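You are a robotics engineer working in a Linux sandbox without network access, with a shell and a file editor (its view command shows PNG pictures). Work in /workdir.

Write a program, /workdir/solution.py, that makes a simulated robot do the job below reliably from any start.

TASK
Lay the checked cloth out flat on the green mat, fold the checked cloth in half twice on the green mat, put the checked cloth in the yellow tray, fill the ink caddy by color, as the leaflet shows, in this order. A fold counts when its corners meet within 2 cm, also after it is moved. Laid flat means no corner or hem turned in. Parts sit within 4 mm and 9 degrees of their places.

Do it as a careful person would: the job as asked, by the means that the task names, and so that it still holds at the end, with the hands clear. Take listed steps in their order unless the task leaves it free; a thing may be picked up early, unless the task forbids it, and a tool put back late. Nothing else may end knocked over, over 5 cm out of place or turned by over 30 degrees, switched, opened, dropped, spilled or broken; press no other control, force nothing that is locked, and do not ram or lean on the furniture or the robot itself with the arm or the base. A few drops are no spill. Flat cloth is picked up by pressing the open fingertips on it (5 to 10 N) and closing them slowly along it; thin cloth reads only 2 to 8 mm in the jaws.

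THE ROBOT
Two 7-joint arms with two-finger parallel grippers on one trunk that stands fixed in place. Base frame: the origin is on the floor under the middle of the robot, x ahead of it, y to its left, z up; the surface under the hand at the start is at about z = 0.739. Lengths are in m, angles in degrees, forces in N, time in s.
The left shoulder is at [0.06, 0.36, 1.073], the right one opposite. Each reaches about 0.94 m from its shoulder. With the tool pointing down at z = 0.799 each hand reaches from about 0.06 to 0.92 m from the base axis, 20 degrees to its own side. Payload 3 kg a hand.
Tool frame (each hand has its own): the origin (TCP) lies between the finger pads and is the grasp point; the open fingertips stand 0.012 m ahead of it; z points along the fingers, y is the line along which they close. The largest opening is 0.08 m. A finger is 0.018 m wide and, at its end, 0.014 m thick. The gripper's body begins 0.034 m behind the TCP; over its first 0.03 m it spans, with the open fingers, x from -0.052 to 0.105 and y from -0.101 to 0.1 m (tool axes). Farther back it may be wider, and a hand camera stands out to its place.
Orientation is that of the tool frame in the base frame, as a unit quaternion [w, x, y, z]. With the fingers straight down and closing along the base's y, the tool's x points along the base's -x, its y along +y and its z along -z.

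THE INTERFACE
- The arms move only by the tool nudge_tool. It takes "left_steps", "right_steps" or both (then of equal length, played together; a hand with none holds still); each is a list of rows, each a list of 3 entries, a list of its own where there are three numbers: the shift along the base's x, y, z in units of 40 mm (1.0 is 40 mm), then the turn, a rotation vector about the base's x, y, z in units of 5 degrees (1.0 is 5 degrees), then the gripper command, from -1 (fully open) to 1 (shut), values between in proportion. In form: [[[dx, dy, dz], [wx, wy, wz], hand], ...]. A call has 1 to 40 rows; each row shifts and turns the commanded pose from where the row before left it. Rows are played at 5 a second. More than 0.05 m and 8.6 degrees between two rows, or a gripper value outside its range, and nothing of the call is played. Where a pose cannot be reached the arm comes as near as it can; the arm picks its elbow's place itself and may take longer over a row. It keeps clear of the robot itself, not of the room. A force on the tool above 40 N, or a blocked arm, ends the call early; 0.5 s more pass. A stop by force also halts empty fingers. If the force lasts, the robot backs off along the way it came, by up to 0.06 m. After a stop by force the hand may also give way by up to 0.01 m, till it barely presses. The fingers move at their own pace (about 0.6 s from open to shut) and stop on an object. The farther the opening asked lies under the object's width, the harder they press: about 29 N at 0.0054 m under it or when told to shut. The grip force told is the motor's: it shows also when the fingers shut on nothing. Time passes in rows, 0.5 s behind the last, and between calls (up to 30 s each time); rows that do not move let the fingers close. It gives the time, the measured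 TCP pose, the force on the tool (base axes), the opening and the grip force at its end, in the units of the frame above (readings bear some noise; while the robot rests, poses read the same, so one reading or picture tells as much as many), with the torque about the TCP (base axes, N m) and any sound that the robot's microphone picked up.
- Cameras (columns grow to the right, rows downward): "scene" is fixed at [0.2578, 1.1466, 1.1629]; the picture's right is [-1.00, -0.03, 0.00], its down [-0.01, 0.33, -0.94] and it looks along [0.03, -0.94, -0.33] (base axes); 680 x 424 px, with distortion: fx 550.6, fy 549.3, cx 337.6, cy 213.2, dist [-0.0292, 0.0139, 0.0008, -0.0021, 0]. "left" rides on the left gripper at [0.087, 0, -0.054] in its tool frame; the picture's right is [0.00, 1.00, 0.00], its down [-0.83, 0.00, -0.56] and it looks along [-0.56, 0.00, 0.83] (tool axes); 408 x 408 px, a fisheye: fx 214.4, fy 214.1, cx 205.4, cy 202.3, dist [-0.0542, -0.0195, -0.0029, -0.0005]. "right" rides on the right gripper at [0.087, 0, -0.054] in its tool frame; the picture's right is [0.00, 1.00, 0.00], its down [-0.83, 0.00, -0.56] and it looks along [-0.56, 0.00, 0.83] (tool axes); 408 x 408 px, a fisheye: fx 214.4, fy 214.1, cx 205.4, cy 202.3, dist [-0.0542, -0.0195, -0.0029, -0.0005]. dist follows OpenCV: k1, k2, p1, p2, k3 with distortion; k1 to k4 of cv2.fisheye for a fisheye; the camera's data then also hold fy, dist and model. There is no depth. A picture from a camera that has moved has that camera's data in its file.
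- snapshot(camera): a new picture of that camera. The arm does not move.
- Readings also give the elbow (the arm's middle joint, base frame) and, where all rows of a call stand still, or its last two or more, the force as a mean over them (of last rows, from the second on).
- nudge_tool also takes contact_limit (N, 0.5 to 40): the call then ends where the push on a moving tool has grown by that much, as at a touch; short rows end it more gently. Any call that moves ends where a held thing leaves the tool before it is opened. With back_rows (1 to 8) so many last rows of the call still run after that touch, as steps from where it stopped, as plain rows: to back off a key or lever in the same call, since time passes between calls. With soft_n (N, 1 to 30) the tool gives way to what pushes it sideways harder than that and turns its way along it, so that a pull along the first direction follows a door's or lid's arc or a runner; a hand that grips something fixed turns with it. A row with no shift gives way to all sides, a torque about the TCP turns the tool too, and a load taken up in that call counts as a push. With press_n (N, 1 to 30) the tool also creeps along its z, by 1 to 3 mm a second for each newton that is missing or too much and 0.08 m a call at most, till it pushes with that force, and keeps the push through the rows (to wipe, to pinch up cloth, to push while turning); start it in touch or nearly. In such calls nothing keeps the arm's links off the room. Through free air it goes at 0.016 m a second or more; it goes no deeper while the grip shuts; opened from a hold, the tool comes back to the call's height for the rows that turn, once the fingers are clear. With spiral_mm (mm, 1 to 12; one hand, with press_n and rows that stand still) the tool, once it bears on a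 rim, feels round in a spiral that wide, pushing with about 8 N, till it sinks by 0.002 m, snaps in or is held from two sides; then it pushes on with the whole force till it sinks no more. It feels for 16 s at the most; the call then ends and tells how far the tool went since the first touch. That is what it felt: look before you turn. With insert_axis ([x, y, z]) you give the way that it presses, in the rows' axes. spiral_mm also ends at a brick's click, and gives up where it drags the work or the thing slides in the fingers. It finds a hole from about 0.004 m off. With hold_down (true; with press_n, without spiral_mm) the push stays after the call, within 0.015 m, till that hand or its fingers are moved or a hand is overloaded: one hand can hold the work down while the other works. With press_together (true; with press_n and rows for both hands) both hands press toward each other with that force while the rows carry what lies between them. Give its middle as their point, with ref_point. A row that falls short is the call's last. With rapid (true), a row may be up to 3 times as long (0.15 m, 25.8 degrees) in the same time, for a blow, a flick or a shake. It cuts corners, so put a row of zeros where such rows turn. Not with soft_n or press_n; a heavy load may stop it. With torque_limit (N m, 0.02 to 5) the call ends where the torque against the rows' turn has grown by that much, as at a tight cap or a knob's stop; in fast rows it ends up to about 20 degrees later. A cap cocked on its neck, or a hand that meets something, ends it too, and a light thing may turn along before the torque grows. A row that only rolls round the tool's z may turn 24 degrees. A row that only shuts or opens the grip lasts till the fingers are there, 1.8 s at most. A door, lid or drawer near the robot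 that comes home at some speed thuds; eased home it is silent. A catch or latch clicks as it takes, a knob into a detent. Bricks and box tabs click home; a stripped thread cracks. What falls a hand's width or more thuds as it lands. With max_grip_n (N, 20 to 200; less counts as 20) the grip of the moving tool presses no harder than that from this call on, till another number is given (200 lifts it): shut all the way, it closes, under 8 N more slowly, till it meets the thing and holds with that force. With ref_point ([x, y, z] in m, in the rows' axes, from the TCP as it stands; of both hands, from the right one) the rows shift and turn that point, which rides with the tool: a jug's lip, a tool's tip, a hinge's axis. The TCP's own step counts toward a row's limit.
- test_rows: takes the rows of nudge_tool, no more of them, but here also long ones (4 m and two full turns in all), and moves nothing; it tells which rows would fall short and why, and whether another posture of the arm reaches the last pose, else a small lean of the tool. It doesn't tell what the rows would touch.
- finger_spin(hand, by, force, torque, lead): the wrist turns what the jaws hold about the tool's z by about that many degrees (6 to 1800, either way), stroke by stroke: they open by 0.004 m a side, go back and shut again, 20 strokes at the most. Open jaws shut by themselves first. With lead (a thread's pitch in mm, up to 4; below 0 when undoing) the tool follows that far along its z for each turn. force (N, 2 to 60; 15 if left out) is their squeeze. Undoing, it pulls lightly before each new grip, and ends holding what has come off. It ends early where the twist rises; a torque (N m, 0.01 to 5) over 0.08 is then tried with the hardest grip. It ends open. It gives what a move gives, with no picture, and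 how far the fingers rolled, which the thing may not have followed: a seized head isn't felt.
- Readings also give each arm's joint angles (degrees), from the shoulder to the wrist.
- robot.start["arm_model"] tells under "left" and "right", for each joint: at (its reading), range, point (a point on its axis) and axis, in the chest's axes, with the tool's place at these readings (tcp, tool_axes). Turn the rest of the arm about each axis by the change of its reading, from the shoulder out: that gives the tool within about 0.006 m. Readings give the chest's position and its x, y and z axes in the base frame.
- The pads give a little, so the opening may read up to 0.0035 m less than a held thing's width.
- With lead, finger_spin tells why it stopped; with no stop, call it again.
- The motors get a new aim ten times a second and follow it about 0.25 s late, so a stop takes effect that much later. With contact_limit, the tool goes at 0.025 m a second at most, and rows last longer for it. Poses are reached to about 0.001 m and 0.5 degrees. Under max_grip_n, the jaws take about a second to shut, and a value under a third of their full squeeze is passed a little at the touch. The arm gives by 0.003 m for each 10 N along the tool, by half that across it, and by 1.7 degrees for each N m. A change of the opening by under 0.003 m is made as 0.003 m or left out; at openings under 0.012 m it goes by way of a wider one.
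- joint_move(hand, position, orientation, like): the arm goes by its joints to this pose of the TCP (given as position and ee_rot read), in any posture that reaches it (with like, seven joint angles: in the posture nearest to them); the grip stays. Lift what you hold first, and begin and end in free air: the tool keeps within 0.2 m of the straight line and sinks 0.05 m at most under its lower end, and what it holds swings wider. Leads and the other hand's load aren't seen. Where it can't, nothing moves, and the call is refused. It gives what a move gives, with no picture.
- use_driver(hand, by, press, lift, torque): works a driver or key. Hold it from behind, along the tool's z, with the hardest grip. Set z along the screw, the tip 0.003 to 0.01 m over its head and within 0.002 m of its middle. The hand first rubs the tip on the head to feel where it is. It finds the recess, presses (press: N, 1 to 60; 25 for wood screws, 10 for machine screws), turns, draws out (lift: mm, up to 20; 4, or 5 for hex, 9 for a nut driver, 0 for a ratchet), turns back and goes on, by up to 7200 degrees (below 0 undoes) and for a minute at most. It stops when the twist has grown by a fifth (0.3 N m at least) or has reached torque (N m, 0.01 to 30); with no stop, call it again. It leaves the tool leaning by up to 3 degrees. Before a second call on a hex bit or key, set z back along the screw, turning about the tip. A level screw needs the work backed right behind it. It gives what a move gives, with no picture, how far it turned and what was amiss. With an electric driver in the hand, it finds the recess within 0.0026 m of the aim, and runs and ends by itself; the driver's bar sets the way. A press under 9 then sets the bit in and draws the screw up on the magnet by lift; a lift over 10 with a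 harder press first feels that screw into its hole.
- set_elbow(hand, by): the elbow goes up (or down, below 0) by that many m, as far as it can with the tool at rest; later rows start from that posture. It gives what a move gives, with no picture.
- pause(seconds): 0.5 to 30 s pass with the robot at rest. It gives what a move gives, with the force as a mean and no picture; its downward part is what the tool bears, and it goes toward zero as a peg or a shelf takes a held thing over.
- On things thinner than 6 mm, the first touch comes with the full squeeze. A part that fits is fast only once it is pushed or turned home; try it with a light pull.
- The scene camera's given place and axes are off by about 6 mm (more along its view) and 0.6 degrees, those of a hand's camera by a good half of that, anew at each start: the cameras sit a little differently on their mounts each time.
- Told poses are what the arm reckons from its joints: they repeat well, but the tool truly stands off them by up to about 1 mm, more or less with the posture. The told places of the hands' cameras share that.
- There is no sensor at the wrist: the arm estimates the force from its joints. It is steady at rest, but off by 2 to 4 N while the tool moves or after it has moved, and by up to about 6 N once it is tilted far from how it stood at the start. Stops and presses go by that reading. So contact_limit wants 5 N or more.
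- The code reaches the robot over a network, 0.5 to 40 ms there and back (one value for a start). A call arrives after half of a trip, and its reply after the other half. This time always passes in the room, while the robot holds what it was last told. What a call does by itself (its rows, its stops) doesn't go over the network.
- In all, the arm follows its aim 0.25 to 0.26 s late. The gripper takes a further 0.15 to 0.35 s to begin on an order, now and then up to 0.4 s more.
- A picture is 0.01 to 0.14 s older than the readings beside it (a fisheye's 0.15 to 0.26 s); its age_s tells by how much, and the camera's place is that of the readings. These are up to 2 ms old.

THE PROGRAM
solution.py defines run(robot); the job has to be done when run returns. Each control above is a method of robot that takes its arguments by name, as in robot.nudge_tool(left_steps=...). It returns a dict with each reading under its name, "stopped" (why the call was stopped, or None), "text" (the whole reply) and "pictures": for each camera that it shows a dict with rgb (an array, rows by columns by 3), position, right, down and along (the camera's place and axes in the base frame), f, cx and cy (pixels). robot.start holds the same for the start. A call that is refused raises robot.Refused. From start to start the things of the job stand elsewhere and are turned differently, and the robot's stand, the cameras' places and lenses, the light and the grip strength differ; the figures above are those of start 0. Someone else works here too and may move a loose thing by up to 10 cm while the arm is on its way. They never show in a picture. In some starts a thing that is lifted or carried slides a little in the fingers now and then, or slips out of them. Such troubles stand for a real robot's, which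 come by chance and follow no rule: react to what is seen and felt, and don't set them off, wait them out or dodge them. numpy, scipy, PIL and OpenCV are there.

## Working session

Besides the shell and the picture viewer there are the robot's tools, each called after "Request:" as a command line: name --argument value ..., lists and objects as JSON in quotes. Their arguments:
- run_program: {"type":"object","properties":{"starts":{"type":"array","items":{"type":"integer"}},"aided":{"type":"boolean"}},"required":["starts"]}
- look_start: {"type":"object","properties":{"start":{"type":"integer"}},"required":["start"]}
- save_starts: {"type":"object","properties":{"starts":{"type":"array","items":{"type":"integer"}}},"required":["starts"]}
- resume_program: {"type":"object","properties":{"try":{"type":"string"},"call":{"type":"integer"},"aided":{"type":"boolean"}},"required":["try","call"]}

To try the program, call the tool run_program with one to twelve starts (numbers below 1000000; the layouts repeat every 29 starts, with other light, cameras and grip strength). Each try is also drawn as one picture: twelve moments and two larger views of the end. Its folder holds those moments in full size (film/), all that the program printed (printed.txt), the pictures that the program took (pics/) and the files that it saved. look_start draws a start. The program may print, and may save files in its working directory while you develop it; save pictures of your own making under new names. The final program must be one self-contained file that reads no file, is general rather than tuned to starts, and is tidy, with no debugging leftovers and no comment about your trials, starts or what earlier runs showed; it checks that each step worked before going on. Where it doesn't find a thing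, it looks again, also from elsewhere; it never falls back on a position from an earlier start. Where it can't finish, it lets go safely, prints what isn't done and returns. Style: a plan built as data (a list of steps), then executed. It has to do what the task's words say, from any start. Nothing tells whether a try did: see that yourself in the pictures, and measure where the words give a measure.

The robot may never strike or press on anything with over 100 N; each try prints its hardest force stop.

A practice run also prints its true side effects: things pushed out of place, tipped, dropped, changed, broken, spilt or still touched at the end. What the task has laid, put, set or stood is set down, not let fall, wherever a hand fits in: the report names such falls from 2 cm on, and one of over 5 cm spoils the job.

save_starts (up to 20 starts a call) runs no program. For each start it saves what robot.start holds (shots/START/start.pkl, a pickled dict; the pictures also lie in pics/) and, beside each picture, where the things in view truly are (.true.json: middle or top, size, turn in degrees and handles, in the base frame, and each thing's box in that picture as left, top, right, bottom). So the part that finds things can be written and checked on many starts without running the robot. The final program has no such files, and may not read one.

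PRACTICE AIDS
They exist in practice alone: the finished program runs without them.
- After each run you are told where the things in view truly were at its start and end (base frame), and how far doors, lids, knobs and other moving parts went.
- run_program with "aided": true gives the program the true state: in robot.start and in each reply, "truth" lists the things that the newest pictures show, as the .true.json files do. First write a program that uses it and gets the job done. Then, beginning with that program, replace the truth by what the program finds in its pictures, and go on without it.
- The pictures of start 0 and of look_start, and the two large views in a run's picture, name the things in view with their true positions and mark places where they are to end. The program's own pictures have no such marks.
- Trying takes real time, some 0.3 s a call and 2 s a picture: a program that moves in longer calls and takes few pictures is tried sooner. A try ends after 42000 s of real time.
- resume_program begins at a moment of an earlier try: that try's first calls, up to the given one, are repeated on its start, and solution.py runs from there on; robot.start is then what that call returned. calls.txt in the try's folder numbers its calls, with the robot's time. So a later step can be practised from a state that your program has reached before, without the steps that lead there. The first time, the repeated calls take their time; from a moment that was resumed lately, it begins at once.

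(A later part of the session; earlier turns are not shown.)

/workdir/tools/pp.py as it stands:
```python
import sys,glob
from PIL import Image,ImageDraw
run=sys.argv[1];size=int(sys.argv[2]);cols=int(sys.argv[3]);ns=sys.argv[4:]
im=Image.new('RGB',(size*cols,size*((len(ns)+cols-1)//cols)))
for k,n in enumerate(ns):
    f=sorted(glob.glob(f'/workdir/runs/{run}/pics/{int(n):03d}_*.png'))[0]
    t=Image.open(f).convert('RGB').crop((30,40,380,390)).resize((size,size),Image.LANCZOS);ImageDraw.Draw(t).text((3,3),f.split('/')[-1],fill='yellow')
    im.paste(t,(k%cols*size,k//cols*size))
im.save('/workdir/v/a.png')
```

Request:
run_program --starts '[400,401,402,403,404,405,406,407,408,409,410,411]'

```text
start 400: the program ran to its end; ended at 597 s after 361 calls; force stops 0; side effects: none; picture: runs/175_start400/film.png
truly, at the start (base frame, m): checked cloth middle [0.569, 0.365, 0.735], its own corners [[0.473, 0.538, 0.688], [0.459, 0.238, 0.665], [0.692, 0.203, 0.744], [0.729, 0.493, 0.74]], 84% lying open; green mat top [0.659, 0.003, 0.741], turned -94.0 degrees; yellow tray top [0.811, 0.342, 0.743], turned -112.0 degrees; pink ink cube middle [0.482, -0.318, 0.75], turned -151.0 degrees; pink dauber middle [0.555, -0.312, 0.765], turned -165.0 degrees; pink ink refill middle [0.604, -0.219, 0.769], turned -169.0 degrees; yellow ink cube middle [0.606, -0.39, 0.75], turned 59.0 degrees; yellow dauber middle [0.571, -0.264, 0.765], turned -89.0 degrees; yellow ink refill middle [0.615, -0.311, 0.769], turned -88.0 degrees; blue ink cube middle [0.485, -0.254, 0.75], turned -158.0 degrees; blue dauber middle [0.452, -0.39, 0.765], turned 48.0 degrees; blue ink refill middle [0.532, -0.364, 0.769], turned 153.0 degrees; oak ink caddy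 middle [0.735, -0.327, 0.75], turned -94.0 degrees
truly, at the end (base frame, m): checked cloth middle [0.811, 0.349, 0.753], its own corners [[0.727, 0.301, 0.744], [0.728, 0.317, 0.75], [0.726, 0.307, 0.748], [0.731, 0.311, 0.746]], 22% lying open; green mat top [0.659, 0.003, 0.741], turned -94.0 degrees; yellow tray top [0.811, 0.342, 0.743], turned -112.0 degrees; pink ink cube middle [0.689, -0.27, 0.763], turned -93.0 degrees; pink dauber middle [0.743, -0.273, 0.778], turned 166.0 degrees; yellow ink cube middle [0.684, -0.324, 0.763], turned 87.0 degrees; yellow dauber middle [0.739, -0.328, 0.778], turned -44.0 degrees; yellow ink refill middle [0.788, -0.33, 0.782], turned -88.0 degrees; blue ink cube middle [0.68, -0.378, 0.763], turned 175.0 degrees; blue dauber middle [0.735, -0.381, 0.778], turned 48.0 degrees; blue ink refill middle [0.785, -0.384, 0.782], turned 138.0 degrees; folded blue baby t-shirt middle [0.692, 0.597, 0.768]; folded blue baby t-shirt middle [0.686, 0.591, 0.749]
Done: find the mat and the table's edge
Done: lay the cloth out flat on the mat
Done: fold the cloth in half
Done: fold the cloth in half again
Done: put the cloth in the tray
Done: fill the ink caddy by colour
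Done: take the hands clear

start 401: the program ran to its end; ended at 576 s after 366 calls; force stops 0; side effects: none; picture: runs/175_start401/film.png
truly, at the start (base frame, m): checked cloth middle [0.474, 0.545, 0.732], its own corners [[0.362, 0.702, 0.679], [0.363, 0.402, 0.676], [0.615, 0.395, 0.736], [0.613, 0.676, 0.775]], 86% lying open; green mat top [0.578, 0.161, 0.737], turned -90.0 degrees; yellow tray top [0.745, 0.515, 0.739], turned -67.0 degrees; pink ink cube middle [0.438, -0.167, 0.745], turned 47.0 degrees; pink dauber middle [0.504, -0.212, 0.761], turned -37.0 degrees; pink ink refill middle [0.557, -0.242, 0.765], turned -138.0 degrees; yellow ink cube middle [0.428, -0.227, 0.745], turned -90.0 degrees; yellow dauber middle [0.471, -0.086, 0.761], turned -54.0 degrees; yellow ink refill middle [0.442, -0.27, 0.765], turned -177.0 degrees; blue ink cube middle [0.412, -0.095, 0.745], turned 92.0 degrees; blue dauber middle [0.528, -0.151, 0.761], turned 28.0 degrees; blue ink refill middle [0.49, -0.262, 0.765], turned 158.0 degrees; ink caddy leaflet middle [0.892, -0.029, 0.868], turned -94.0 degrees; oak ink caddy middle [0.673, -0.164, 0.746], turned -90.0 degrees; yellow tray middle [0.745, 0.515, 0.749], turned -67.0 degrees
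truly, at the end (base frame, m): checked cloth middle [0.747, 0.524, 0.745], its own corners [[0.704, 0.429, 0.74], [0.704, 0.437, 0.749], [0.712, 0.435, 0.747], [0.714, 0.436, 0.742]], 27% lying open; green mat top [0.578, 0.161, 0.737], turned -90.0 degrees; yellow tray top [0.745, 0.515, 0.739], turned -67.0 degrees; pink ink cube middle [0.623, -0.108, 0.758], turned -1.0 degrees; pink dauber middle [0.678, -0.11, 0.774], turned -46.0 degrees; pink ink refill middle [0.727, -0.11, 0.778], turned -138.0 degrees; yellow ink cube middle [0.622, -0.163, 0.758], turned -92.0 degrees; yellow dauber middle [0.677, -0.165, 0.774], turned -9.0 degrees; yellow ink refill middle [0.726, -0.163, 0.778], turned -102.0 degrees; blue ink cube middle [0.62, -0.216, 0.758], turned 89.0 degrees; blue dauber middle [0.676, -0.217, 0.774], turned 27.0 degrees; blue ink refill middle [0.725, -0.219, 0.778], turned 142.0 degrees; folded blue baby t-shirt middle [0.578, 0.756, 0.764]; folded blue baby t-shirt middle [0.573, 0.75, 0.744]; oak ink caddy middle [0.672, -0.164, 0.746], turned -91.0 degrees
Done: find the mat and the table's edge
Done: lay the cloth out flat on the mat
Done: fold the cloth in half
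Done: fold the cloth in half again
Done: put the cloth in the tray
Trouble: the pink dauber is no longer where it was
Done: fill the ink caddy by colour
Done: take the hands clear

start 402: the program ran to its end; ended at 1501 s after 1089 calls; force stops 0; side effects: none; picture: runs/175_start402/film.png
truly, at the start (base frame, m): checked cloth middle [0.455, 0.471, 0.741], its own corners [[0.359, 0.631, 0.682], [0.341, 0.33, 0.685], [0.593, 0.323, 0.746], [0.602, 0.613, 0.754]], 81% lying open; green mat top [0.544, 0.116, 0.745], turned -93.0 degrees; yellow tray top [0.68, 0.477, 0.747], turned -96.0 degrees; pink ink cube middle [0.466, -0.245, 0.754], turned 39.0 degrees; pink dauber middle [0.475, -0.304, 0.769], turned 162.0 degrees; pink ink refill middle [0.508, -0.152, 0.773], turned -44.0 degrees; yellow ink cube middle [0.407, -0.191, 0.754], turned -12.0 degrees; yellow dauber middle [0.457, -0.104, 0.769], turned -129.0 degrees; yellow ink refill middle [0.461, -0.165, 0.773], turned -160.0 degrees; blue ink cube middle [0.38, -0.128, 0.754], turned 27.0 degrees; blue dauber middle [0.381, -0.25, 0.769], turned 158.0 degrees; blue ink refill middle [0.578, -0.114, 0.767], turned -75.0 degrees; oak ink caddy middle [0.621, -0.214, 0.754], turned -93.0 degrees; ink caddy leaflet middle [0.833, -0.09, 0.876], turned -97.0 degrees; yellow tray middle [0.68, 0.477, 0.757], turned -96.0 degrees
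truly, at the end (base frame, m): checked cloth middle [0.683, 0.485, 0.757], its own corners [[0.606, 0.429, 0.748], [0.608, 0.426, 0.753], [0.61, 0.418, 0.753], [0.614, 0.431, 0.75]], 22% lying open; green mat top [0.544, 0.116, 0.745], turned -93.0 degrees; yellow tray top [0.68, 0.477, 0.747], turned -96.0 degrees; pink ink cube middle [0.572, -0.158, 0.767], turned -93.0 degrees; pink dauber middle [0.625, -0.161, 0.782], turned 163.0 degrees; pink ink refill middle [0.675, -0.164, 0.786], turned -59.0 degrees; yellow ink cube middle [0.569, -0.212, 0.767], turned -4.0 degrees; yellow dauber middle [0.624, -0.216, 0.782], turned 104.0 degrees; yellow ink refill middle [0.673, -0.217, 0.786], turned 155.0 degrees; blue ink cube middle [0.565, -0.265, 0.767], turned -3.0 degrees; blue dauber middle [0.62, -0.269, 0.782], turned 158.0 degrees; blue ink refill middle [0.67, -0.271, 0.786], turned -69.0 degrees; folded blue baby t-shirt middle [0.575, 0.71, 0.772]; folded blue baby t-shirt middle [0.569, 0.704, 0.753]; oak ink caddy middle [0.62, -0.215, 0.754], turned -93.0 degrees; yellow tray middle [0.68, 0.477, 0.757], turned -96.0 degrees
Done: find the mat and the table's edge
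Done: lay the cloth out flat on the mat
Done: fold the cloth in half
Done: fold the cloth in half again
Trouble: a hand cannot reach its goal
Done: put the cloth in the tray
Trouble: the blue refill is not in the fingers as it should be
Trouble: the yellow dauber is not in the fingers as it should be
Trouble: the pink cube is not in the fingers as it should be
Trouble: the pink cube is no longer where it was
Trouble: the fingers met something beside the pink cube
Trouble: the pink cube is not to be seen
Trouble: the pink cube is not to be seen
Trouble: the pink cube is not to be seen
Trouble: the pink cube is not to be seen
Done: fill the ink caddy by colour
Done: take the hands clear

start 403: the program ran to its end; ended at 603 s after 368 calls; force stops 0; side effects: none; picture: runs/175_start403/film.png
truly, at the start (base frame, m): checked cloth middle [0.393, 0.458, 0.737], its own corners [[0.274, 0.605, 0.68], [0.306, 0.305, 0.676], [0.548, 0.322, 0.747], [0.519, 0.623, 0.745]], 85% lying open; green mat top [0.545, 0.117, 0.746], turned -84.0 degrees; yellow tray top [0.726, 0.465, 0.748], turned -116.0 degrees; pink ink cube middle [0.457, -0.342, 0.754], turned -34.0 degrees; pink dauber middle [0.512, -0.288, 0.77], turned -55.0 degrees; pink ink refill middle [0.548, -0.207, 0.774], turned -167.0 degrees; yellow ink cube middle [0.426, -0.268, 0.754], turned -28.0 degrees; yellow dauber middle [0.499, -0.142, 0.77], turned -63.0 degrees; yellow ink refill middle [0.551, -0.151, 0.774], turned 86.0 degrees; blue ink cube middle [0.422, -0.158, 0.754], turned 155.0 degrees; blue dauber middle [0.508, -0.227, 0.77], turned -87.0 degrees; blue ink refill middle [0.566, -0.264, 0.774], turned 89.0 degrees; oak ink caddy middle [0.677, -0.196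, 0.755], turned -84.0 degrees; yellow tray middle [0.726, 0.465, 0.758], turned -116.0 degrees
truly, at the end (base frame, m): checked cloth middle [0.726, 0.47, 0.757], its own corners [[0.636, 0.442, 0.749], [0.636, 0.447, 0.756], [0.634, 0.437, 0.756], [0.643, 0.444, 0.751]], 24% lying open; green mat top [0.545, 0.117, 0.746], turned -84.0 degrees; yellow tray top [0.726, 0.465, 0.748], turned -116.0 degrees; pink ink cube middle [0.621, -0.148, 0.767], turned 7.0 degrees; pink dauber middle [0.676, -0.142, 0.783], turned -101.0 degrees; pink ink refill middle [0.725, -0.135, 0.787], turned -167.0 degrees; yellow ink cube middle [0.626, -0.201, 0.767], turned 6.0 degrees; yellow dauber middle [0.682, -0.195, 0.783], turned -63.0 degrees; yellow ink refill middle [0.731, -0.19, 0.787], turned 87.0 degrees; blue ink cube middle [0.632, -0.255, 0.767], turned -174.0 degrees; blue dauber middle [0.687, -0.249, 0.783], turned -42.0 degrees; blue ink refill middle [0.737, -0.244, 0.787], turned 133.0 degrees; folded blue baby t-shirt middle [0.477, 0.707, 0.772]; folded blue baby t-shirt middle [0.472, 0.701, 0.753]; oak ink caddy middle [0.677, -0.196, 0.755], turned -84.0 degrees; yellow tray middle [0.726, 0.465, 0.758], turned -116.0 degrees
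Done: find the mat and the table's edge
Done: lay the cloth out flat on the mat
Done: fold the cloth in half
Done: fold the cloth in half again
Done: put the cloth in the tray
Done: fill the ink caddy by colour
Done: take the hands clear

start 404: the program ran to its end; ended at 96 s after 68 calls; force stops 0; side effects: none; picture: runs/175_start404/film.png
truly, at the start (base frame, m): checked cloth middle [0.368, 0.375, 0.742], its own corners [[0.249, 0.534, 0.694], [0.27, 0.235, 0.673], [0.504, 0.224, 0.759], [0.505, 0.52, 0.773]], 84% lying open; green mat top [0.503, 0.004, 0.744], turned -86.0 degrees; yellow tray top [0.578, 0.362, 0.746], turned -82.0 degrees; pink ink cube middle [0.365, -0.332, 0.753], turned -92.0 degrees; pink dauber middle [0.48, -0.395, 0.768], turned 132.0 degrees; pink ink refill middle [0.43, -0.412, 0.772], turned -156.0 degrees; yellow ink cube middle [0.369, -0.382, 0.753], turned -85.0 degrees; yellow dauber middle [0.466, -0.258, 0.768], turned 137.0 degrees; yellow ink refill middle [0.507, -0.309, 0.772], turned 1.0 degrees; blue ink cube middle [0.377, -0.279, 0.753], turned 12.0 degrees; blue dauber middle [0.444, -0.32, 0.768], turned -63.0 degrees; blue ink refill middle [0.386, -0.23, 0.772], turned 88.0 degrees; oak ink caddy middle [0.622, -0.314, 0.753], turned -86.0 degrees; yellow tray middle [0.578, 0.362, 0.756], turned -82.0 degrees; ink caddy leaflet middle [0.85, -0.132, 0.875], turned -78.0 degrees; folded blue baby t-shirt middle [0.46, 0.597, 0.771]
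truly, at the end (base frame, m): checked cloth middle [0.342, 0.303, 0.73], its own corners [[0.255, 0.421, 0.625], [0.288, 0.132, 0.69], [0.487, 0.183, 0.745], [0.44, 0.457, 0.756]], 63% lying open; green mat top [0.503, 0.004, 0.744], turned -86.0 degrees; yellow tray top [0.578, 0.362, 0.746], turned -82.0 degrees; pink ink cube middle [0.365, -0.332, 0.753], turned -92.0 degrees; pink dauber middle [0.48, -0.395, 0.768], turned 132.0 degrees; pink ink refill middle [0.43, -0.412, 0.772], turned -156.0 degrees; yellow ink cube middle [0.369, -0.382, 0.753], turned -85.0 degrees; yellow dauber middle [0.466, -0.258, 0.768], turned 137.0 degrees; yellow ink refill middle [0.507, -0.309, 0.772], turned 1.0 degrees; blue ink cube middle [0.377, -0.279, 0.753], turned 12.0 degrees; blue dauber middle [0.444, -0.32, 0.768], turned -63.0 degrees; blue ink refill middle [0.386, -0.23, 0.772], turned 88.0 degrees; folded blue baby t-shirt middle [0.434, 0.545, 0.766]; folded blue baby t-shirt middle [0.453, 0.588, 0.751]; yellow tray middle [0.578, 0.362, 0.756], turned -82.0 degrees; oak ink caddy middle [0.622, -0.314, 0.753], turned -86.0 degrees
Done: find the mat and the table's edge
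Trouble: the cloth is caught in the laundry
Trouble: the cloth is caught in the laundry
Trouble: the cloth is caught in the laundry
Trouble: the cloth is caught in the laundry
Done: take the hands clear
Not done: lay the cloth out flat on the mat
Not done: fold the cloth in half
Not done: fold the cloth in half again
Not done: put the cloth in the tray
Not done: fill the ink caddy by colour

start 405: the program ran to its end; ended at 640 s after 376 calls; force stops 0; side effects: none; picture: runs/175_start405/film.png
truly, at the start (base frame, m): checked cloth middle [0.561, 0.33, 0.733], its own corners [[0.45, 0.495, 0.686], [0.463, 0.195, 0.663], [0.694, 0.171, 0.742], [0.709, 0.474, 0.74]], 86% lying open; green mat top [0.681, -0.002, 0.741], turned -89.0 degrees; yellow tray top [0.885, 0.338, 0.743], turned -117.0 degrees; pink ink cube middle [0.545, -0.325, 0.75], turned 58.0 degrees; pink dauber middle [0.663, -0.229, 0.765], turned 109.0 degrees; pink ink refill middle [0.644, -0.383, 0.769], turned -14.0 degrees; yellow ink cube middle [0.53, -0.384, 0.75], turned -159.0 degrees; yellow dauber middle [0.637, -0.281, 0.765], turned -81.0 degrees; yellow ink refill middle [0.646, -0.325, 0.769], turned -84.0 degrees; blue ink cube middle [0.547, -0.264, 0.75], turned -85.0 degrees; blue dauber middle [0.602, -0.33, 0.765], turned -84.0 degrees; blue ink refill middle [0.671, -0.446, 0.769], turned 120.0 degrees; oak ink caddy middle [0.785, -0.324, 0.75], turned -89.0 degrees; yellow tray middle [0.885, 0.338, 0.753], turned -117.0 degrees
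truly, at the end (base frame, m): checked cloth middle [0.886, 0.34, 0.75], its own corners [[0.79, 0.311, 0.744], [0.788, 0.314, 0.75], [0.789, 0.308, 0.75], [0.801, 0.307, 0.746]], 28% lying open; green mat top [0.681, -0.002, 0.741], turned -89.0 degrees; yellow tray top [0.885, 0.338, 0.743], turned -117.0 degrees; pink ink cube middle [0.734, -0.276, 0.763], turned 1.0 degrees; pink dauber middle [0.791, -0.273, 0.778], turned 91.0 degrees; pink ink refill middle [0.841, -0.272, 0.782], turned -81.0 degrees; yellow ink cube middle [0.736, -0.328, 0.763], turned -179.0 degrees; yellow dauber middle [0.791, -0.327, 0.778], turned -35.0 degrees; yellow ink refill middle [0.841, -0.326, 0.782], turned -54.0 degrees; blue ink cube middle [0.738, -0.382, 0.763], turned -89.0 degrees; blue dauber middle [0.792, -0.381, 0.778], turned -82.0 degrees; blue ink refill middle [0.842, -0.38, 0.782], turned 14.0 degrees; folded blue baby t-shirt middle [0.664, 0.592, 0.768]; folded blue baby t-shirt middle [0.659, 0.586, 0.749]
Done: find the mat and the table's edge
Done: lay the cloth out flat on the mat
Done: fold the cloth in half
Done: fold the cloth in half again
Done: put the cloth in the tray
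Done: fill the ink caddy by colour
Done: take the hands clear

start 406: the program ran to its end; ended at 761 s after 469 calls; force stops 0; side effects: none; picture: runs/175_start406/film.png
truly, at the start (base frame, m): checked cloth middle [0.328, 0.424, 0.734], its own corners [[0.221, 0.569, 0.667], [0.217, 0.268, 0.691], [0.48, 0.283, 0.742], [0.459, 0.585, 0.74]], 89% lying open; green mat top [0.433, 0.11, 0.741], turned -91.0 degrees; yellow tray top [0.581, 0.479, 0.743], turned -79.0 degrees; pink ink cube middle [0.265, -0.217, 0.75], turned -97.0 degrees; pink dauber middle [0.362, -0.264, 0.765], turned -29.0 degrees; pink ink refill middle [0.402, -0.15, 0.769], turned -87.0 degrees; yellow ink cube middle [0.3, -0.275, 0.75], turned 171.0 degrees; yellow dauber middle [0.316, -0.115, 0.765], turned -15.0 degrees; yellow ink refill middle [0.414, -0.245, 0.769], turned -78.0 degrees; blue ink cube middle [0.259, -0.155, 0.75], turned 32.0 degrees; blue dauber middle [0.318, -0.182, 0.765], turned -92.0 degrees; blue ink refill middle [0.356, -0.317, 0.769], turned -41.0 degrees; yellow tray middle [0.581, 0.479, 0.753], turned -79.0 degrees; oak ink caddy middle [0.526, -0.216, 0.75], turned -91.0 degrees; ink caddy leaflet middle [0.772, -0.036, 0.872], turned -104.0 degrees; folded blue baby t-shirt middle [0.438, 0.704, 0.768]
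truly, at the end (base frame, m): checked cloth middle [0.579, 0.488, 0.752], its own corners [[0.536, 0.415, 0.744], [0.527, 0.41, 0.75], [0.53, 0.404, 0.748], [0.535, 0.411, 0.746]], 25% lying open; green mat top [0.433, 0.11, 0.741], turned -91.0 degrees; yellow tray top [0.581, 0.479, 0.743], turned -79.0 degrees; pink ink cube middle [0.474, -0.16, 0.763], turned -1.0 degrees; pink dauber middle [0.531, -0.162, 0.778], turned -74.0 degrees; pink ink refill middle [0.58, -0.162, 0.782], turned -43.0 degrees; yellow ink cube middle [0.474, -0.213, 0.763], turned -1.0 degrees; yellow dauber middle [0.527, -0.216, 0.778], turned -15.0 degrees; yellow ink refill middle [0.578, -0.216, 0.782], turned -93.0 degrees; blue ink cube middle [0.472, -0.269, 0.763], turned -2.0 degrees; blue dauber middle [0.527, -0.268, 0.778], turned -137.0 degrees; blue ink refill middle [0.577, -0.272, 0.782], turned -134.0 degrees; folded blue baby t-shirt middle [0.438, 0.704, 0.768]; oak ink caddy middle [0.524, -0.216, 0.75], turned -91.0 degrees; folded blue baby t-shirt middle [0.432, 0.698, 0.749]; yellow tray middle [0.581, 0.479, 0.753], turned -79.0 degrees
Done: find the mat and the table's edge
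Done: lay the cloth out flat on the mat
Done: fold the cloth in half
Done: fold the cloth in half again
Done: put the cloth in the tray
Trouble: the blue refill slipped from the fingers
Trouble: the blue cube is not in the fingers as it should be
Done: fill the ink caddy by colour
Done: take the hands clear

start 407: the program ran to its end; ended at 555 s after 344 calls; force stops 0; side effects: none; picture: runs/175_start407/film.png
truly, at the start (base frame, m): checked cloth middle [0.368, 0.483, 0.728], its own corners [[0.255, 0.632, 0.669], [0.271, 0.331, 0.674], [0.52, 0.344, 0.736], [0.498, 0.645, 0.734]], 88% lying open; green mat top [0.493, 0.154, 0.735], turned -87.0 degrees; yellow tray top [0.636, 0.489, 0.737], turned -98.0 degrees; pink ink cube middle [0.346, -0.169, 0.744], turned 147.0 degrees; pink dauber middle [0.404, -0.158, 0.759], turned 121.0 degrees; pink ink refill middle [0.467, -0.12, 0.763], turned -83.0 degrees; yellow ink cube middle [0.329, -0.251, 0.744], turned -7.0 degrees; yellow dauber middle [0.39, -0.102, 0.759], turned -155.0 degrees; yellow ink refill middle [0.459, -0.168, 0.763], turned -171.0 degrees; blue ink cube middle [0.455, -0.219, 0.744], turned 49.0 degrees; blue dauber middle [0.397, -0.262, 0.759], turned -72.0 degrees; blue ink refill middle [0.464, -0.279, 0.763], turned -136.0 degrees; oak ink caddy middle [0.605, -0.166, 0.744], turned -87.0 degrees; yellow tray middle [0.636, 0.489, 0.747], turned -98.0 degrees; ink caddy leaflet middle [0.83, 0.009, 0.866], turned -85.0 degrees; folded blue baby t-shirt middle [0.462, 0.747, 0.762]
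truly, at the end (base frame, m): checked cloth middle [0.638, 0.497, 0.745], its own corners [[0.56, 0.442, 0.738], [0.557, 0.437, 0.745], [0.56, 0.431, 0.744], [0.566, 0.442, 0.74]], 27% lying open; green mat top [0.493, 0.154, 0.735], turned -87.0 degrees; yellow tray top [0.636, 0.489, 0.737], turned -98.0 degrees; pink ink cube middle [0.553, -0.114, 0.757], turned -177.0 degrees; pink dauber middle [0.607, -0.113, 0.772], turned 151.0 degrees; pink ink refill middle [0.656, -0.111, 0.776], turned -143.0 degrees; yellow ink cube middle [0.554, -0.17, 0.757], turned -177.0 degrees; yellow dauber middle [0.609, -0.166, 0.772], turned 160.0 degrees; yellow ink refill middle [0.658, -0.164, 0.776], turned -111.0 degrees; blue ink cube middle [0.557, -0.223, 0.757], turned 93.0 degrees; blue dauber middle [0.611, -0.221, 0.772], turned -72.0 degrees; blue ink refill middle [0.662, -0.219, 0.776], turned 178.0 degrees; folded blue baby t-shirt middle [0.462, 0.747, 0.762]; folded blue baby t-shirt middle [0.457, 0.741, 0.743]; oak ink caddy middle [0.605, -0.167, 0.744], turned -87.0 degrees; yellow tray middle [0.636, 0.489, 0.747], turned -98.0 degrees
Done: find the mat and the table's edge
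Done: lay the cloth out flat on the mat
Done: fold the cloth in half
Done: fold the cloth in half again
Done: put the cloth in the tray
Done: fill the ink caddy by colour
Done: take the hands clear

start 408: the program ran to its end; ended at 635 s after 374 calls; force stops 0; side effects: none; picture: runs/175_start408/film.png
truly, at the start (base frame, m): checked cloth middle [0.51, 0.307, 0.736], its own corners [[0.386, 0.465, 0.695], [0.42, 0.168, 0.667], [0.654, 0.159, 0.744], [0.639, 0.458, 0.761]], 86% lying open; green mat top [0.653, 0.005, 0.743], turned -84.0 degrees; yellow tray top [0.749, 0.385, 0.745], turned -82.0 degrees; pink ink cube middle [0.603, -0.451, 0.751], turned 2.0 degrees; pink dauber middle [0.613, -0.398, 0.767], turned -86.0 degrees; pink ink refill middle [0.542, -0.25, 0.771], turned 33.0 degrees; yellow ink cube middle [0.527, -0.401, 0.751], turned -85.0 degrees; yellow dauber middle [0.556, -0.332, 0.767], turned 116.0 degrees; yellow ink refill middle [0.657, -0.344, 0.771], turned 4.0 degrees; blue ink cube middle [0.61, -0.257, 0.751], turned 98.0 degrees; blue dauber middle [0.659, -0.257, 0.767], turned -86.0 degrees; blue ink refill middle [0.683, -0.408, 0.771], turned -60.0 degrees; oak ink caddy middle [0.786, -0.307, 0.752], turned -84.0 degrees; yellow tray middle [0.749, 0.385, 0.755], turned -82.0 degrees
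truly, at the end (base frame, m): checked cloth middle [0.753, 0.391, 0.751], its own corners [[0.689, 0.312, 0.746], [0.689, 0.314, 0.753], [0.693, 0.31, 0.752], [0.7, 0.315, 0.748]], 26% lying open; green mat top [0.653, 0.005, 0.743], turned -84.0 degrees; yellow tray top [0.749, 0.385, 0.745], turned -82.0 degrees; pink ink cube middle [0.729, -0.26, 0.764], turned 6.0 degrees; pink dauber middle [0.783, -0.255, 0.78], turned -87.0 degrees; pink ink refill middle [0.832, -0.25, 0.784], turned 92.0 degrees; yellow ink cube middle [0.734, -0.313, 0.764], turned -84.0 degrees; yellow dauber middle [0.788, -0.308, 0.78], turned 161.0 degrees; yellow ink refill middle [0.838, -0.303, 0.784], turned 63.0 degrees; blue ink cube middle [0.74, -0.367, 0.764], turned 96.0 degrees; blue dauber middle [0.794, -0.361, 0.78], turned -86.0 degrees; blue ink refill middle [0.843, -0.356, 0.784], turned -60.0 degrees; folded blue baby t-shirt middle [0.584, 0.595, 0.769]; folded blue baby t-shirt middle [0.579, 0.588, 0.75]
Done: find the mat and the table's edge
Done: lay the cloth out flat on the mat
Done: fold the cloth in half
Done: fold the cloth in half again
Done: put the cloth in the tray
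Done: fill the ink caddy by colour
Done: take the hands clear

start 409: the program ran to its end; ended at 638 s after 384 calls; force stops 0; side effects: none; picture: runs/175_start409/film.png
truly, at the start (base frame, m): checked cloth middle [0.618, 0.272, 0.731], its own corners [[0.529, 0.449, 0.682], [0.501, 0.151, 0.663], [0.731, 0.098, 0.741], [0.784, 0.396, 0.738]], 86% lying open; green mat top [0.689, -0.094, 0.739], turned -97.0 degrees; yellow tray top [0.881, 0.222, 0.741], turned -109.0 degrees; pink ink cube middle [0.485, -0.4, 0.747], turned -158.0 degrees; pink dauber middle [0.611, -0.484, 0.763], turned 113.0 degrees; pink ink refill middle [0.617, -0.405, 0.767], turned 163.0 degrees; yellow ink cube middle [0.472, -0.463, 0.747], turned 125.0 degrees; yellow dauber middle [0.621, -0.362, 0.763], turned 176.0 degrees; yellow ink refill middle [0.544, -0.464, 0.767], turned 87.0 degrees; blue ink cube middle [0.533, -0.348, 0.747], turned -96.0 degrees; blue dauber middle [0.568, -0.409, 0.763], turned -173.0 degrees; blue ink refill middle [0.64, -0.309, 0.767], turned 3.0 degrees; oak ink caddy middle [0.749, -0.428, 0.748], turned -97.0 degrees; yellow tray middle [0.881, 0.222, 0.751], turned -109.0 degrees
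truly, at the end (base frame, m): checked cloth middle [0.876, 0.223, 0.748], its own corners [[0.786, 0.179, 0.742], [0.787, 0.183, 0.748], [0.789, 0.178, 0.747], [0.795, 0.178, 0.744]], 27% lying open; green mat top [0.689, -0.094, 0.739], turned -97.0 degrees; yellow tray top [0.881, 0.222, 0.741], turned -109.0 degrees; pink ink cube middle [0.703, -0.369, 0.76], turned -96.0 degrees; pink dauber middle [0.757, -0.375, 0.776], turned 113.0 degrees; pink ink refill middle [0.807, -0.38, 0.78], turned 104.0 degrees; yellow ink cube middle [0.697, -0.422, 0.76], turned 84.0 degrees; yellow dauber middle [0.752, -0.429, 0.776], turned -138.0 degrees; yellow ink refill middle [0.8, -0.433, 0.78], turned 57.0 degrees; blue ink cube middle [0.692, -0.477, 0.76], turned -96.0 degrees; blue dauber middle [0.747, -0.483, 0.776], turned -172.0 degrees; blue ink refill middle [0.796, -0.487, 0.78], turned 64.0 degrees
Done: find the mat and the table's edge
Done: lay the cloth out flat on the mat
Done: fold the cloth in half
Done: fold the cloth in half again
Done: put the cloth in the tray
Done: fill the ink caddy by colour
Done: take the hands clear

start 410: the program ran to its end; ended at 863 s after 521 calls; force stops 0; side effects: none; picture: runs/175_start410/film.png
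truly, at the start (base frame, m): checked cloth middle [0.459, 0.283, 0.761], its own corners [[0.43, 0.4, 0.743], [0.415, 0.201, 0.745], [0.528, 0.315, 0.743], [0.445, 0.331, 0.752]], 25% lying open; green mat top [0.61, -0.038, 0.744], turned -83.0 degrees; yellow tray top [0.729, 0.317, 0.746], turned -102.0 degrees; pink ink cube middle [0.5, -0.355, 0.753], turned -6.0 degrees; pink dauber middle [0.592, -0.385, 0.768], turned -74.0 degrees; pink ink refill middle [0.61, -0.32, 0.772], turned -174.0 degrees; yellow ink cube middle [0.474, -0.425, 0.753], turned 15.0 degrees; yellow dauber middle [0.569, -0.329, 0.768], turned -80.0 degrees; yellow ink refill middle [0.499, -0.478, 0.772], turned 162.0 degrees; blue ink cube middle [0.558, -0.269, 0.753], turned 104.0 degrees; blue dauber middle [0.641, -0.384, 0.768], turned 95.0 degrees; blue ink refill middle [0.518, -0.402, 0.772], turned 6.0 degrees; oak ink caddy middle [0.744, -0.349, 0.753], turned -83.0 degrees; yellow tray middle [0.729, 0.317, 0.756], turned -102.0 degrees; ink caddy leaflet middle [0.929, -0.032, 0.875], turned -89.0 degrees
truly, at the end (base frame, m): checked cloth middle [0.737, 0.33, 0.756], its own corners [[0.659, 0.283, 0.749], [0.66, 0.269, 0.752], [0.654, 0.275, 0.756], [0.662, 0.287, 0.747]], 26% lying open; green mat top [0.61, -0.038, 0.744], turned -83.0 degrees; yellow tray top [0.729, 0.317, 0.746], turned -102.0 degrees; pink ink cube middle [0.676, -0.309, 0.766], turned -83.0 degrees; pink dauber middle [0.732, -0.302, 0.781], turned -44.0 degrees; pink ink refill middle [0.782, -0.294, 0.785], turned 157.0 degrees; yellow ink cube middle [0.684, -0.363, 0.766], turned 8.0 degrees; yellow dauber middle [0.738, -0.354, 0.781], turned -74.0 degrees; yellow ink refill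 middle [0.789, -0.348, 0.785], turned 104.0 degrees; blue ink cube middle [0.691, -0.416, 0.766], turned 98.0 degrees; blue dauber middle [0.746, -0.409, 0.781], turned 96.0 degrees; blue ink refill middle [0.795, -0.402, 0.785], turned 38.0 degrees; folded blue baby t-shirt middle [0.537, 0.552, 0.771]; folded blue baby t-shirt middle [0.532, 0.546, 0.752]; yellow tray middle [0.729, 0.317, 0.756], turned -102.0 degrees
Done: find the mat and the table's edge
Done: lay the cloth out flat on the mat
Done: fold the cloth in half
Done: fold the cloth in half again
Done: put the cloth in the tray
Trouble: the yellow cube is not in the fingers as it should be
Trouble: the yellow cube is not in the fingers as it should be
Done: fill the ink caddy by colour
Done: take the hands clear

start 411: the program ran to its end; ended at 711 s after 432 calls; force stops 0; side effects: none; picture: runs/175_start411/film.png
truly, at the start (base frame, m): checked cloth middle [0.365, 0.325, 0.732], its own corners [[0.281, 0.491, 0.668], [0.256, 0.192, 0.665], [0.488, 0.16, 0.743], [0.519, 0.461, 0.741]], 83% lying open; green mat top [0.449, -0.013, 0.742], turned -96.0 degrees; yellow tray top [0.659, 0.288, 0.744], turned -105.0 degrees; pink ink cube middle [0.335, -0.282, 0.75], turned 35.0 degrees; pink dauber middle [0.379, -0.371, 0.766], turned 0.0 degrees; pink ink refill middle [0.405, -0.255, 0.77], turned 51.0 degrees; yellow ink cube middle [0.23, -0.397, 0.75], turned 109.0 degrees; yellow dauber middle [0.276, -0.313, 0.766], turned -92.0 degrees; yellow ink refill middle [0.304, -0.402, 0.77], turned 77.0 degrees; blue ink cube middle [0.276, -0.242, 0.75], turned -88.0 degrees; blue dauber middle [0.33, -0.349, 0.766], turned 88.0 degrees; blue ink refill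 middle [0.223, -0.264, 0.77], turned -114.0 degrees; ink caddy leaflet middle [0.771, -0.235, 0.873], turned -90.0 degrees; oak ink caddy middle [0.512, -0.346, 0.751], turned -96.0 degrees; yellow tray middle [0.659, 0.288, 0.754], turned -105.0 degrees
truly, at the end (base frame, m): checked cloth middle [0.666, 0.311, 0.752], its own corners [[0.595, 0.256, 0.745], [0.589, 0.248, 0.752], [0.591, 0.243, 0.75], [0.601, 0.254, 0.747]], 26% lying open; green mat top [0.449, -0.013, 0.742], turned -96.0 degrees; yellow tray top [0.659, 0.288, 0.744], turned -105.0 degrees; pink ink cube middle [0.466, -0.286, 0.763], turned 175.0 degrees; pink dauber middle [0.522, -0.293, 0.779], turned -121.0 degrees; pink ink refill middle [0.571, -0.299, 0.783], turned 51.0 degrees; yellow ink cube middle [0.462, -0.341, 0.763], turned 174.0 degrees; yellow dauber middle [0.517, -0.347, 0.779], turned -62.0 degrees; yellow ink refill middle [0.567, -0.352, 0.783], turned 122.0 degrees; blue ink cube middle [0.456, -0.394, 0.763], turned 174.0 degrees; blue dauber middle [0.511, -0.4, 0.779], turned -63.0 degrees; blue ink refill middle [0.56, -0.406, 0.783], turned -164.0 degrees; oak ink caddy middle [0.512, -0.346, 0.751], turned -96.0 degrees; folded blue baby t-shirt middle [0.506, 0.579, 0.769]; folded blue baby t-shirt middle [0.499, 0.573, 0.749]; yellow tray middle [0.659, 0.288, 0.754], turned -105.0 degrees
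Done: find the mat and the table's edge
Done: lay the cloth out flat on the mat
Done: fold the cloth in half
Done: fold the cloth in half again
Done: put the cloth in the tray
Done: fill the ink caddy by colour
Done: take the hands clear
```

```bash
cd /workdir && ls runs/175_start400/pics | grep png | tail -4; ls runs/175_start410/pics | grep png | tr '\n' ' ' | cut -c1-1200; echo; ls runs/175_start402/pics | grep -c png; head -c 600 runs/175_start402/calls.txt; echo; sed -n 150,215p runs/175_start402/calls.txt | cut -c1-170
```

```text
396_right.png
398_right.png
401_right.png
404_right.png
000_left.png 000_right.png 000_scene.png 001_left.png 002_right.png 005_left.png 008_left.png 011_left.png 014_left.png 018_right.png 020_right.png 024_right.png 026_right.png 034_right.png 038_left.png 056_right.png 059_right.png 074_right.png 077_right.png 093_right.png 095_right.png 097_right.png 099_right.png 115_right.png 117_right.png 119_right.png 121_right.png 136_right.png 138_right.png 153_right.png 155_right.png 157_right.png 159_right.png 174_right.png 176_right.png 209_right.png 211_right.png 213_right.png 215_right.png 226_left.png 238_left.png 254_left.png 256_left.png 258_left.png 262_left.png 275_right.png 292_left.png 299_left.png 301_left.png 303_right.png 306_right.png 309_right.png 312_right.png 315_right.png 317_right.png 319_right.png 321_right.png 323_right.png 326_right.png 328_right.png 335_right.png 340_right.png 342_right.png 350_right.png 355_right.png 357_right.png 364_right.png 370_right.png 372_right.png 379_right.png 384_right.png 386_right.png 394_right.png 399_right.png 401_right.png 408_right.png 420_right.png 423_right.png 426_right.png 429_right.png 431_right.png 433_right.png 435_right.png 438_right.png 445_right.png 451_right.png 453_right.pn

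379
1 0.0 s snapshot
2 0.1 s snapshot
3 2.1 s nudge_tool
4 4.0 s nudge_tool
5 4.0 s snapshot
6 6.6 s nudge_tool
7 6.6 s snapshot
8 8.0 s nudge_tool
9 9.9 s nudge_tool
10 9.9 s snapshot
11 12.8 s nudge_tool
12 12.9 s snapshot
13 17.6 s nudge_tool
14 20.9 s nudge_tool
15 21.0 s snapshot
16 23.3 s nudge_tool
17 23.3 s snapshot
18 24.7 s nudge_tool
19 26.6 s nudge_tool
20 26.6 s snapshot
21 29.6 s nudge_tool
22 29.6 s snapshot
23 31.4 s nudge_tool
24 32.9 s nudge_tool
25 35.1 s nudge_tool
26 36.8 s nudge_tool
27 41.6 s nudge_tool
28 41.6 s snapshot
29 44.1 s nudge_tool
30 44.2 s snapshot
31 47.7 s nud
150 264.9 s nudge_tool
151 266.2 s nudge_tool
152 266.3 s test_rows
153 267.4 s nudge_tool
154 268.9 s nudge_tool
155 270.0 s nudge_tool
156 271.4 s nudge_tool
157 272.3 s nudge_tool
158 275.0 s nudge_tool
159 276.7 s nudge_tool
160 278.5 s nudge_tool
161 280.6 s nudge_tool
162 286.7 s nudge_tool
163 287.7 s nudge_tool
164 288.4 s nudge_tool
165 288.4 s snapshot
166 290.0 s nudge_tool
167 294.1 s nudge_tool
168 295.9 s nudge_tool
169 297.2 s nudge_tool
170 298.1 s nudge_tool
171 299.0 s nudge_tool
172 300.0 s nudge_tool
173 300.0 s test_rows
174 301.1 s nudge_tool
175 306.7 s joint_move
176 309.1 s nudge_tool
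177 309.1 s snapshot
178 309.9 s nudge_tool
179 309.9 s snapshot
180 312.6 s nudge_tool
181 312.6 s snapshot
182 316.4 s nudge_tool
183 317.2 s nudge_tool
184 317.2 s snapshot
185 320.0 s nudge_tool
186 322.6 s nudge_tool
187 322.6 s snapshot
188 326.2 s nudge_tool
189 326.9 s nudge_tool
190 326.9 s snapshot
191 329.8 s nudge_tool
192 332.4 s nudge_tool
193 333.1 s nudge_tool
194 333.1 s snapshot
195 336.1 s nudge_tool
196 338.8 s nudge_tool
197 338.8 s snapshot
198 345.4 s nudge_tool
199 345.4 s snapshot
200 347.8 s nudge_tool
201 347.8 s snapshot
202 349.5 s nudge_tool
203 349.6 s snapshot
204 351.5 s nudge_tool
205 351.5 s snapshot
206 365.7 s nudge_tool
207 365.7 s snapshot
208 367.4 s nudge_tool
209 370.7 s nudge_tool
210 371.8 s nudge_tool
211 373.1 s nudge_tool
212 375.9 s nudge_tool
213 376.6 s nudge_tool
214 379.9 s nudge_tool
215 381.2 s nudge_tool
```

```bash
cd /workdir && python3 tools/pp.py 175_start410 420 3 153 155 209 211 213 299 && cp v/a.png v/b.png && python3 tools/pp.py 175_start400 420 2 401 404 && cp v/a.png v/c.png && echo ok; ls runs/175_start402/pics | grep png | tr '\n' ' ' | sed 's/_right.png//g' | cut -c300-2600
```

```text
ok
0 1011 1014 1016 1019 1030 1033 1036 1038 1040 1042 1044 1046 1048 1050 1052 1054 1056 1058 1060 1062 1064 1066 1068 1070 1072 1075 1078 1081 1083 1085 1095 1098 1101 1103 1105 1107 1117 1121 1124 1126 1128 1130 1137 1142 1144 1147 1150 126_left.png 128_left.png 130_left.png 133_left.png 146_left.png 162_left.png 165_left.png 167_left.png 169_left.png 180_left.png 198_left.png 211_left.png 213_left.png 215 218 221 225 229 232 235 237 239 241 244 256 258 260 262 264 267 269 271 273 276 278 280 282 284 292 296 298 300 302 304 306 308 310 312 314 317 319 321 323 325 331 337 339 345 350 352 360 365 367 375 381 383 390 396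 398 406 410 413 416 418 421 425 427 429 431 433 435 437 439 451 454 457 459 461 463 465 467 469 472 483 486 489 491 493 495 498 500 502 504 511 517 519 527 532 534 541 546 548 556 560 563 566 568 571 574 576 578 580 582 584 586 589 591 593 595 597 599 601 603 605 607 609 611 613 616 619 621 623 627 630 633 635 638 641 643 645 647 649 651 653 655 657 659 661 663 666 668 670 672 674 676 678 680 683 686 688 690 695 698 701 703 706 710 712 714 716 727 730 733 735 737 739 741 743 745 747 749 751 753 756 758 760 762 764 766 768 770 772 775 778 780 782 785 788 790 793 796 798 801 803 805 807 809 811 813 815 817 819 821 823 825 827 829 831 834 837 839 841 844 848 850 853 856 858 860 862 864 866 868 870 872 874 876 878 880 882 884 886 888 890 893 896 898 901 904 907 909 912 915 917 919 921 923 925 927 929 931 933 935 937 939 941 943 945 947 949 952 955 957 960 963 966 968 971 974 976 978 980 982 984 986 988 990 992 994 996 998 
```

View /workdir/runs/175_start402/film.png

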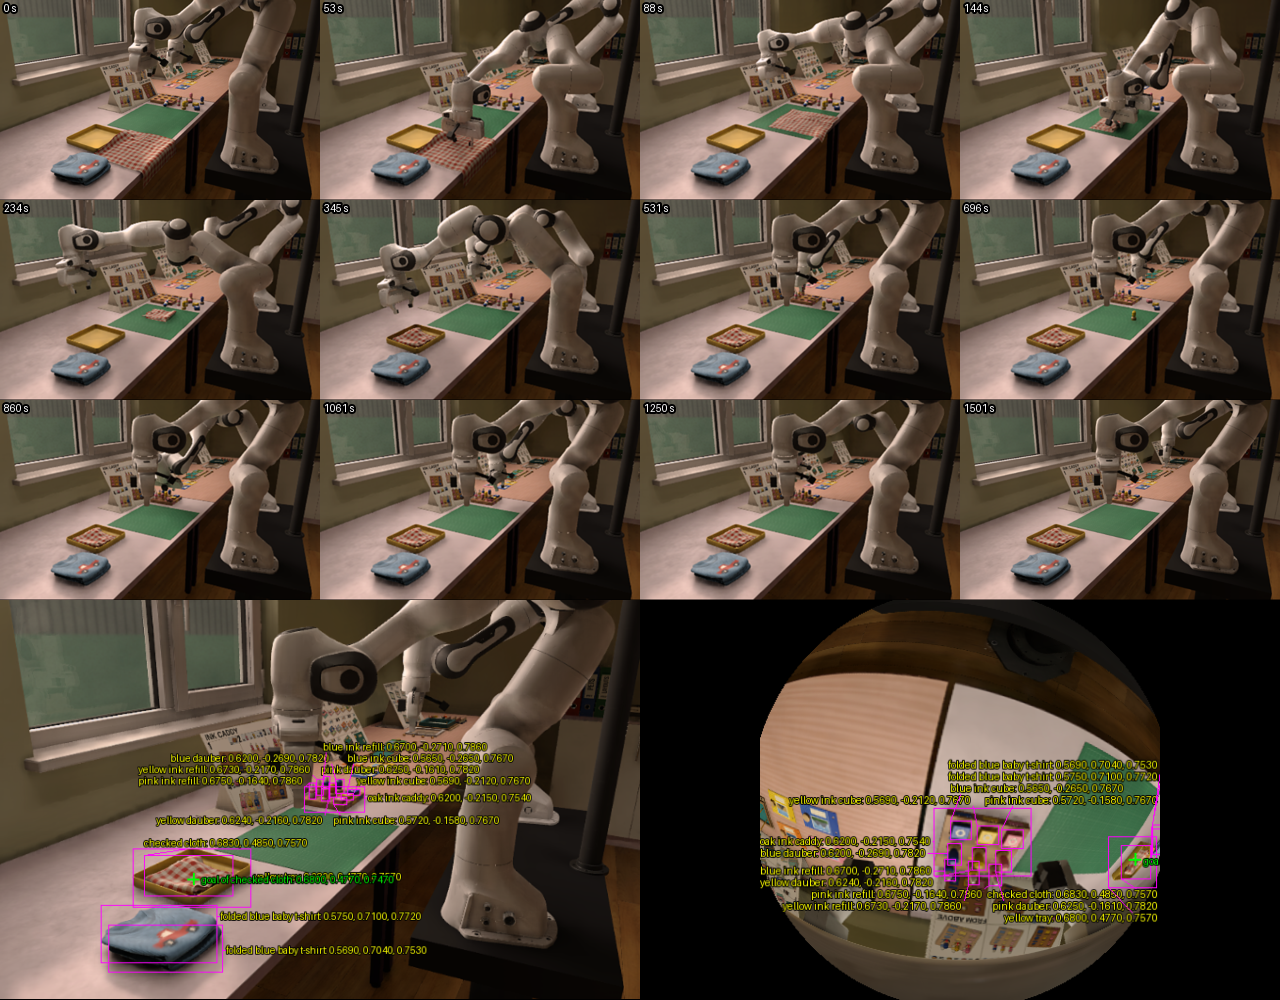

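View /workdir/v/b.png

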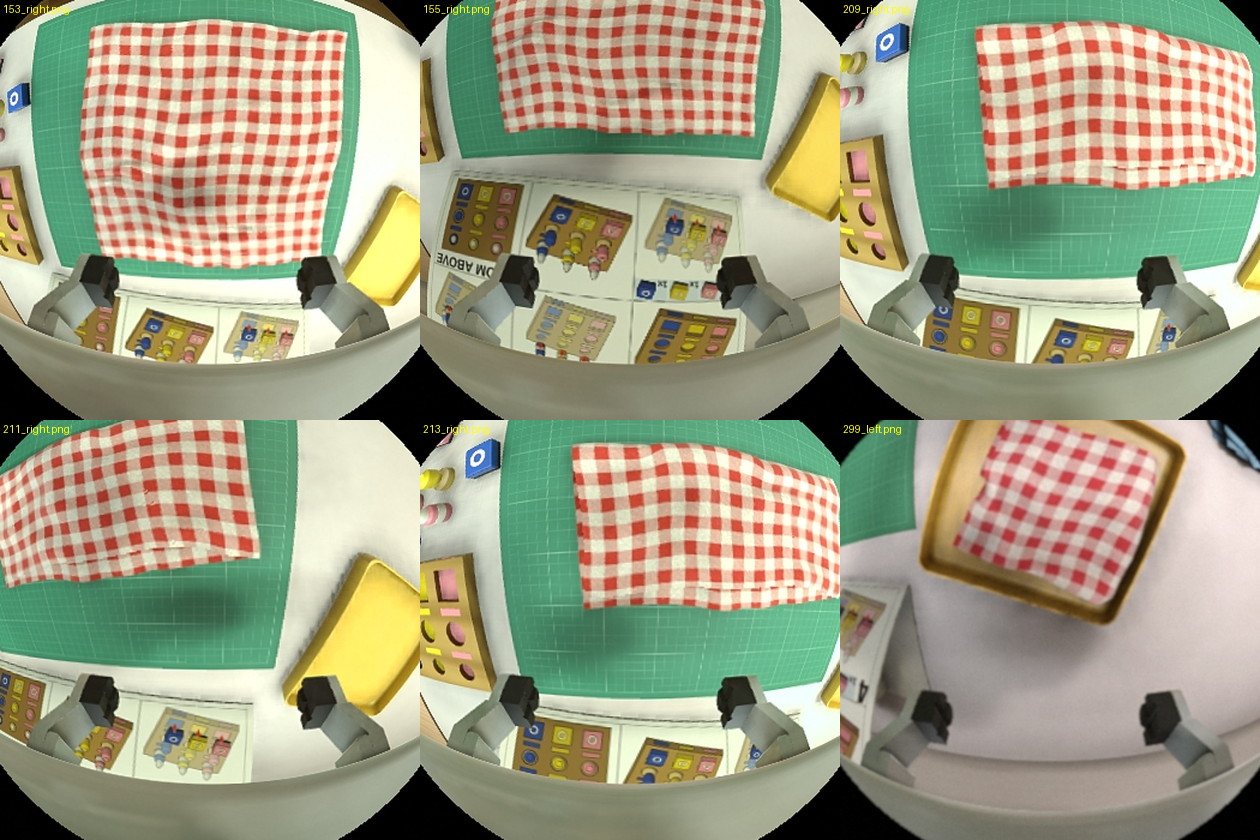

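View /workdir/v/c.png

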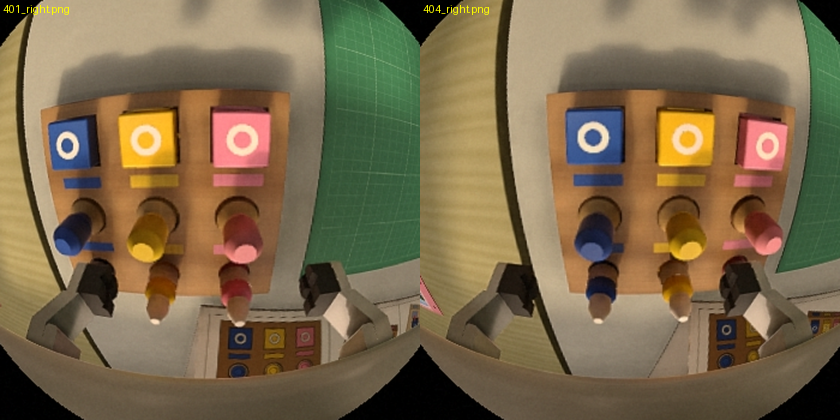

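```bash
cd /workdir && python3 tools/pp.py 175_start402 400 4 556 560 566 623 627 695 698 703 727 733 1019 1036 && echo ok
```

```text
ok
```

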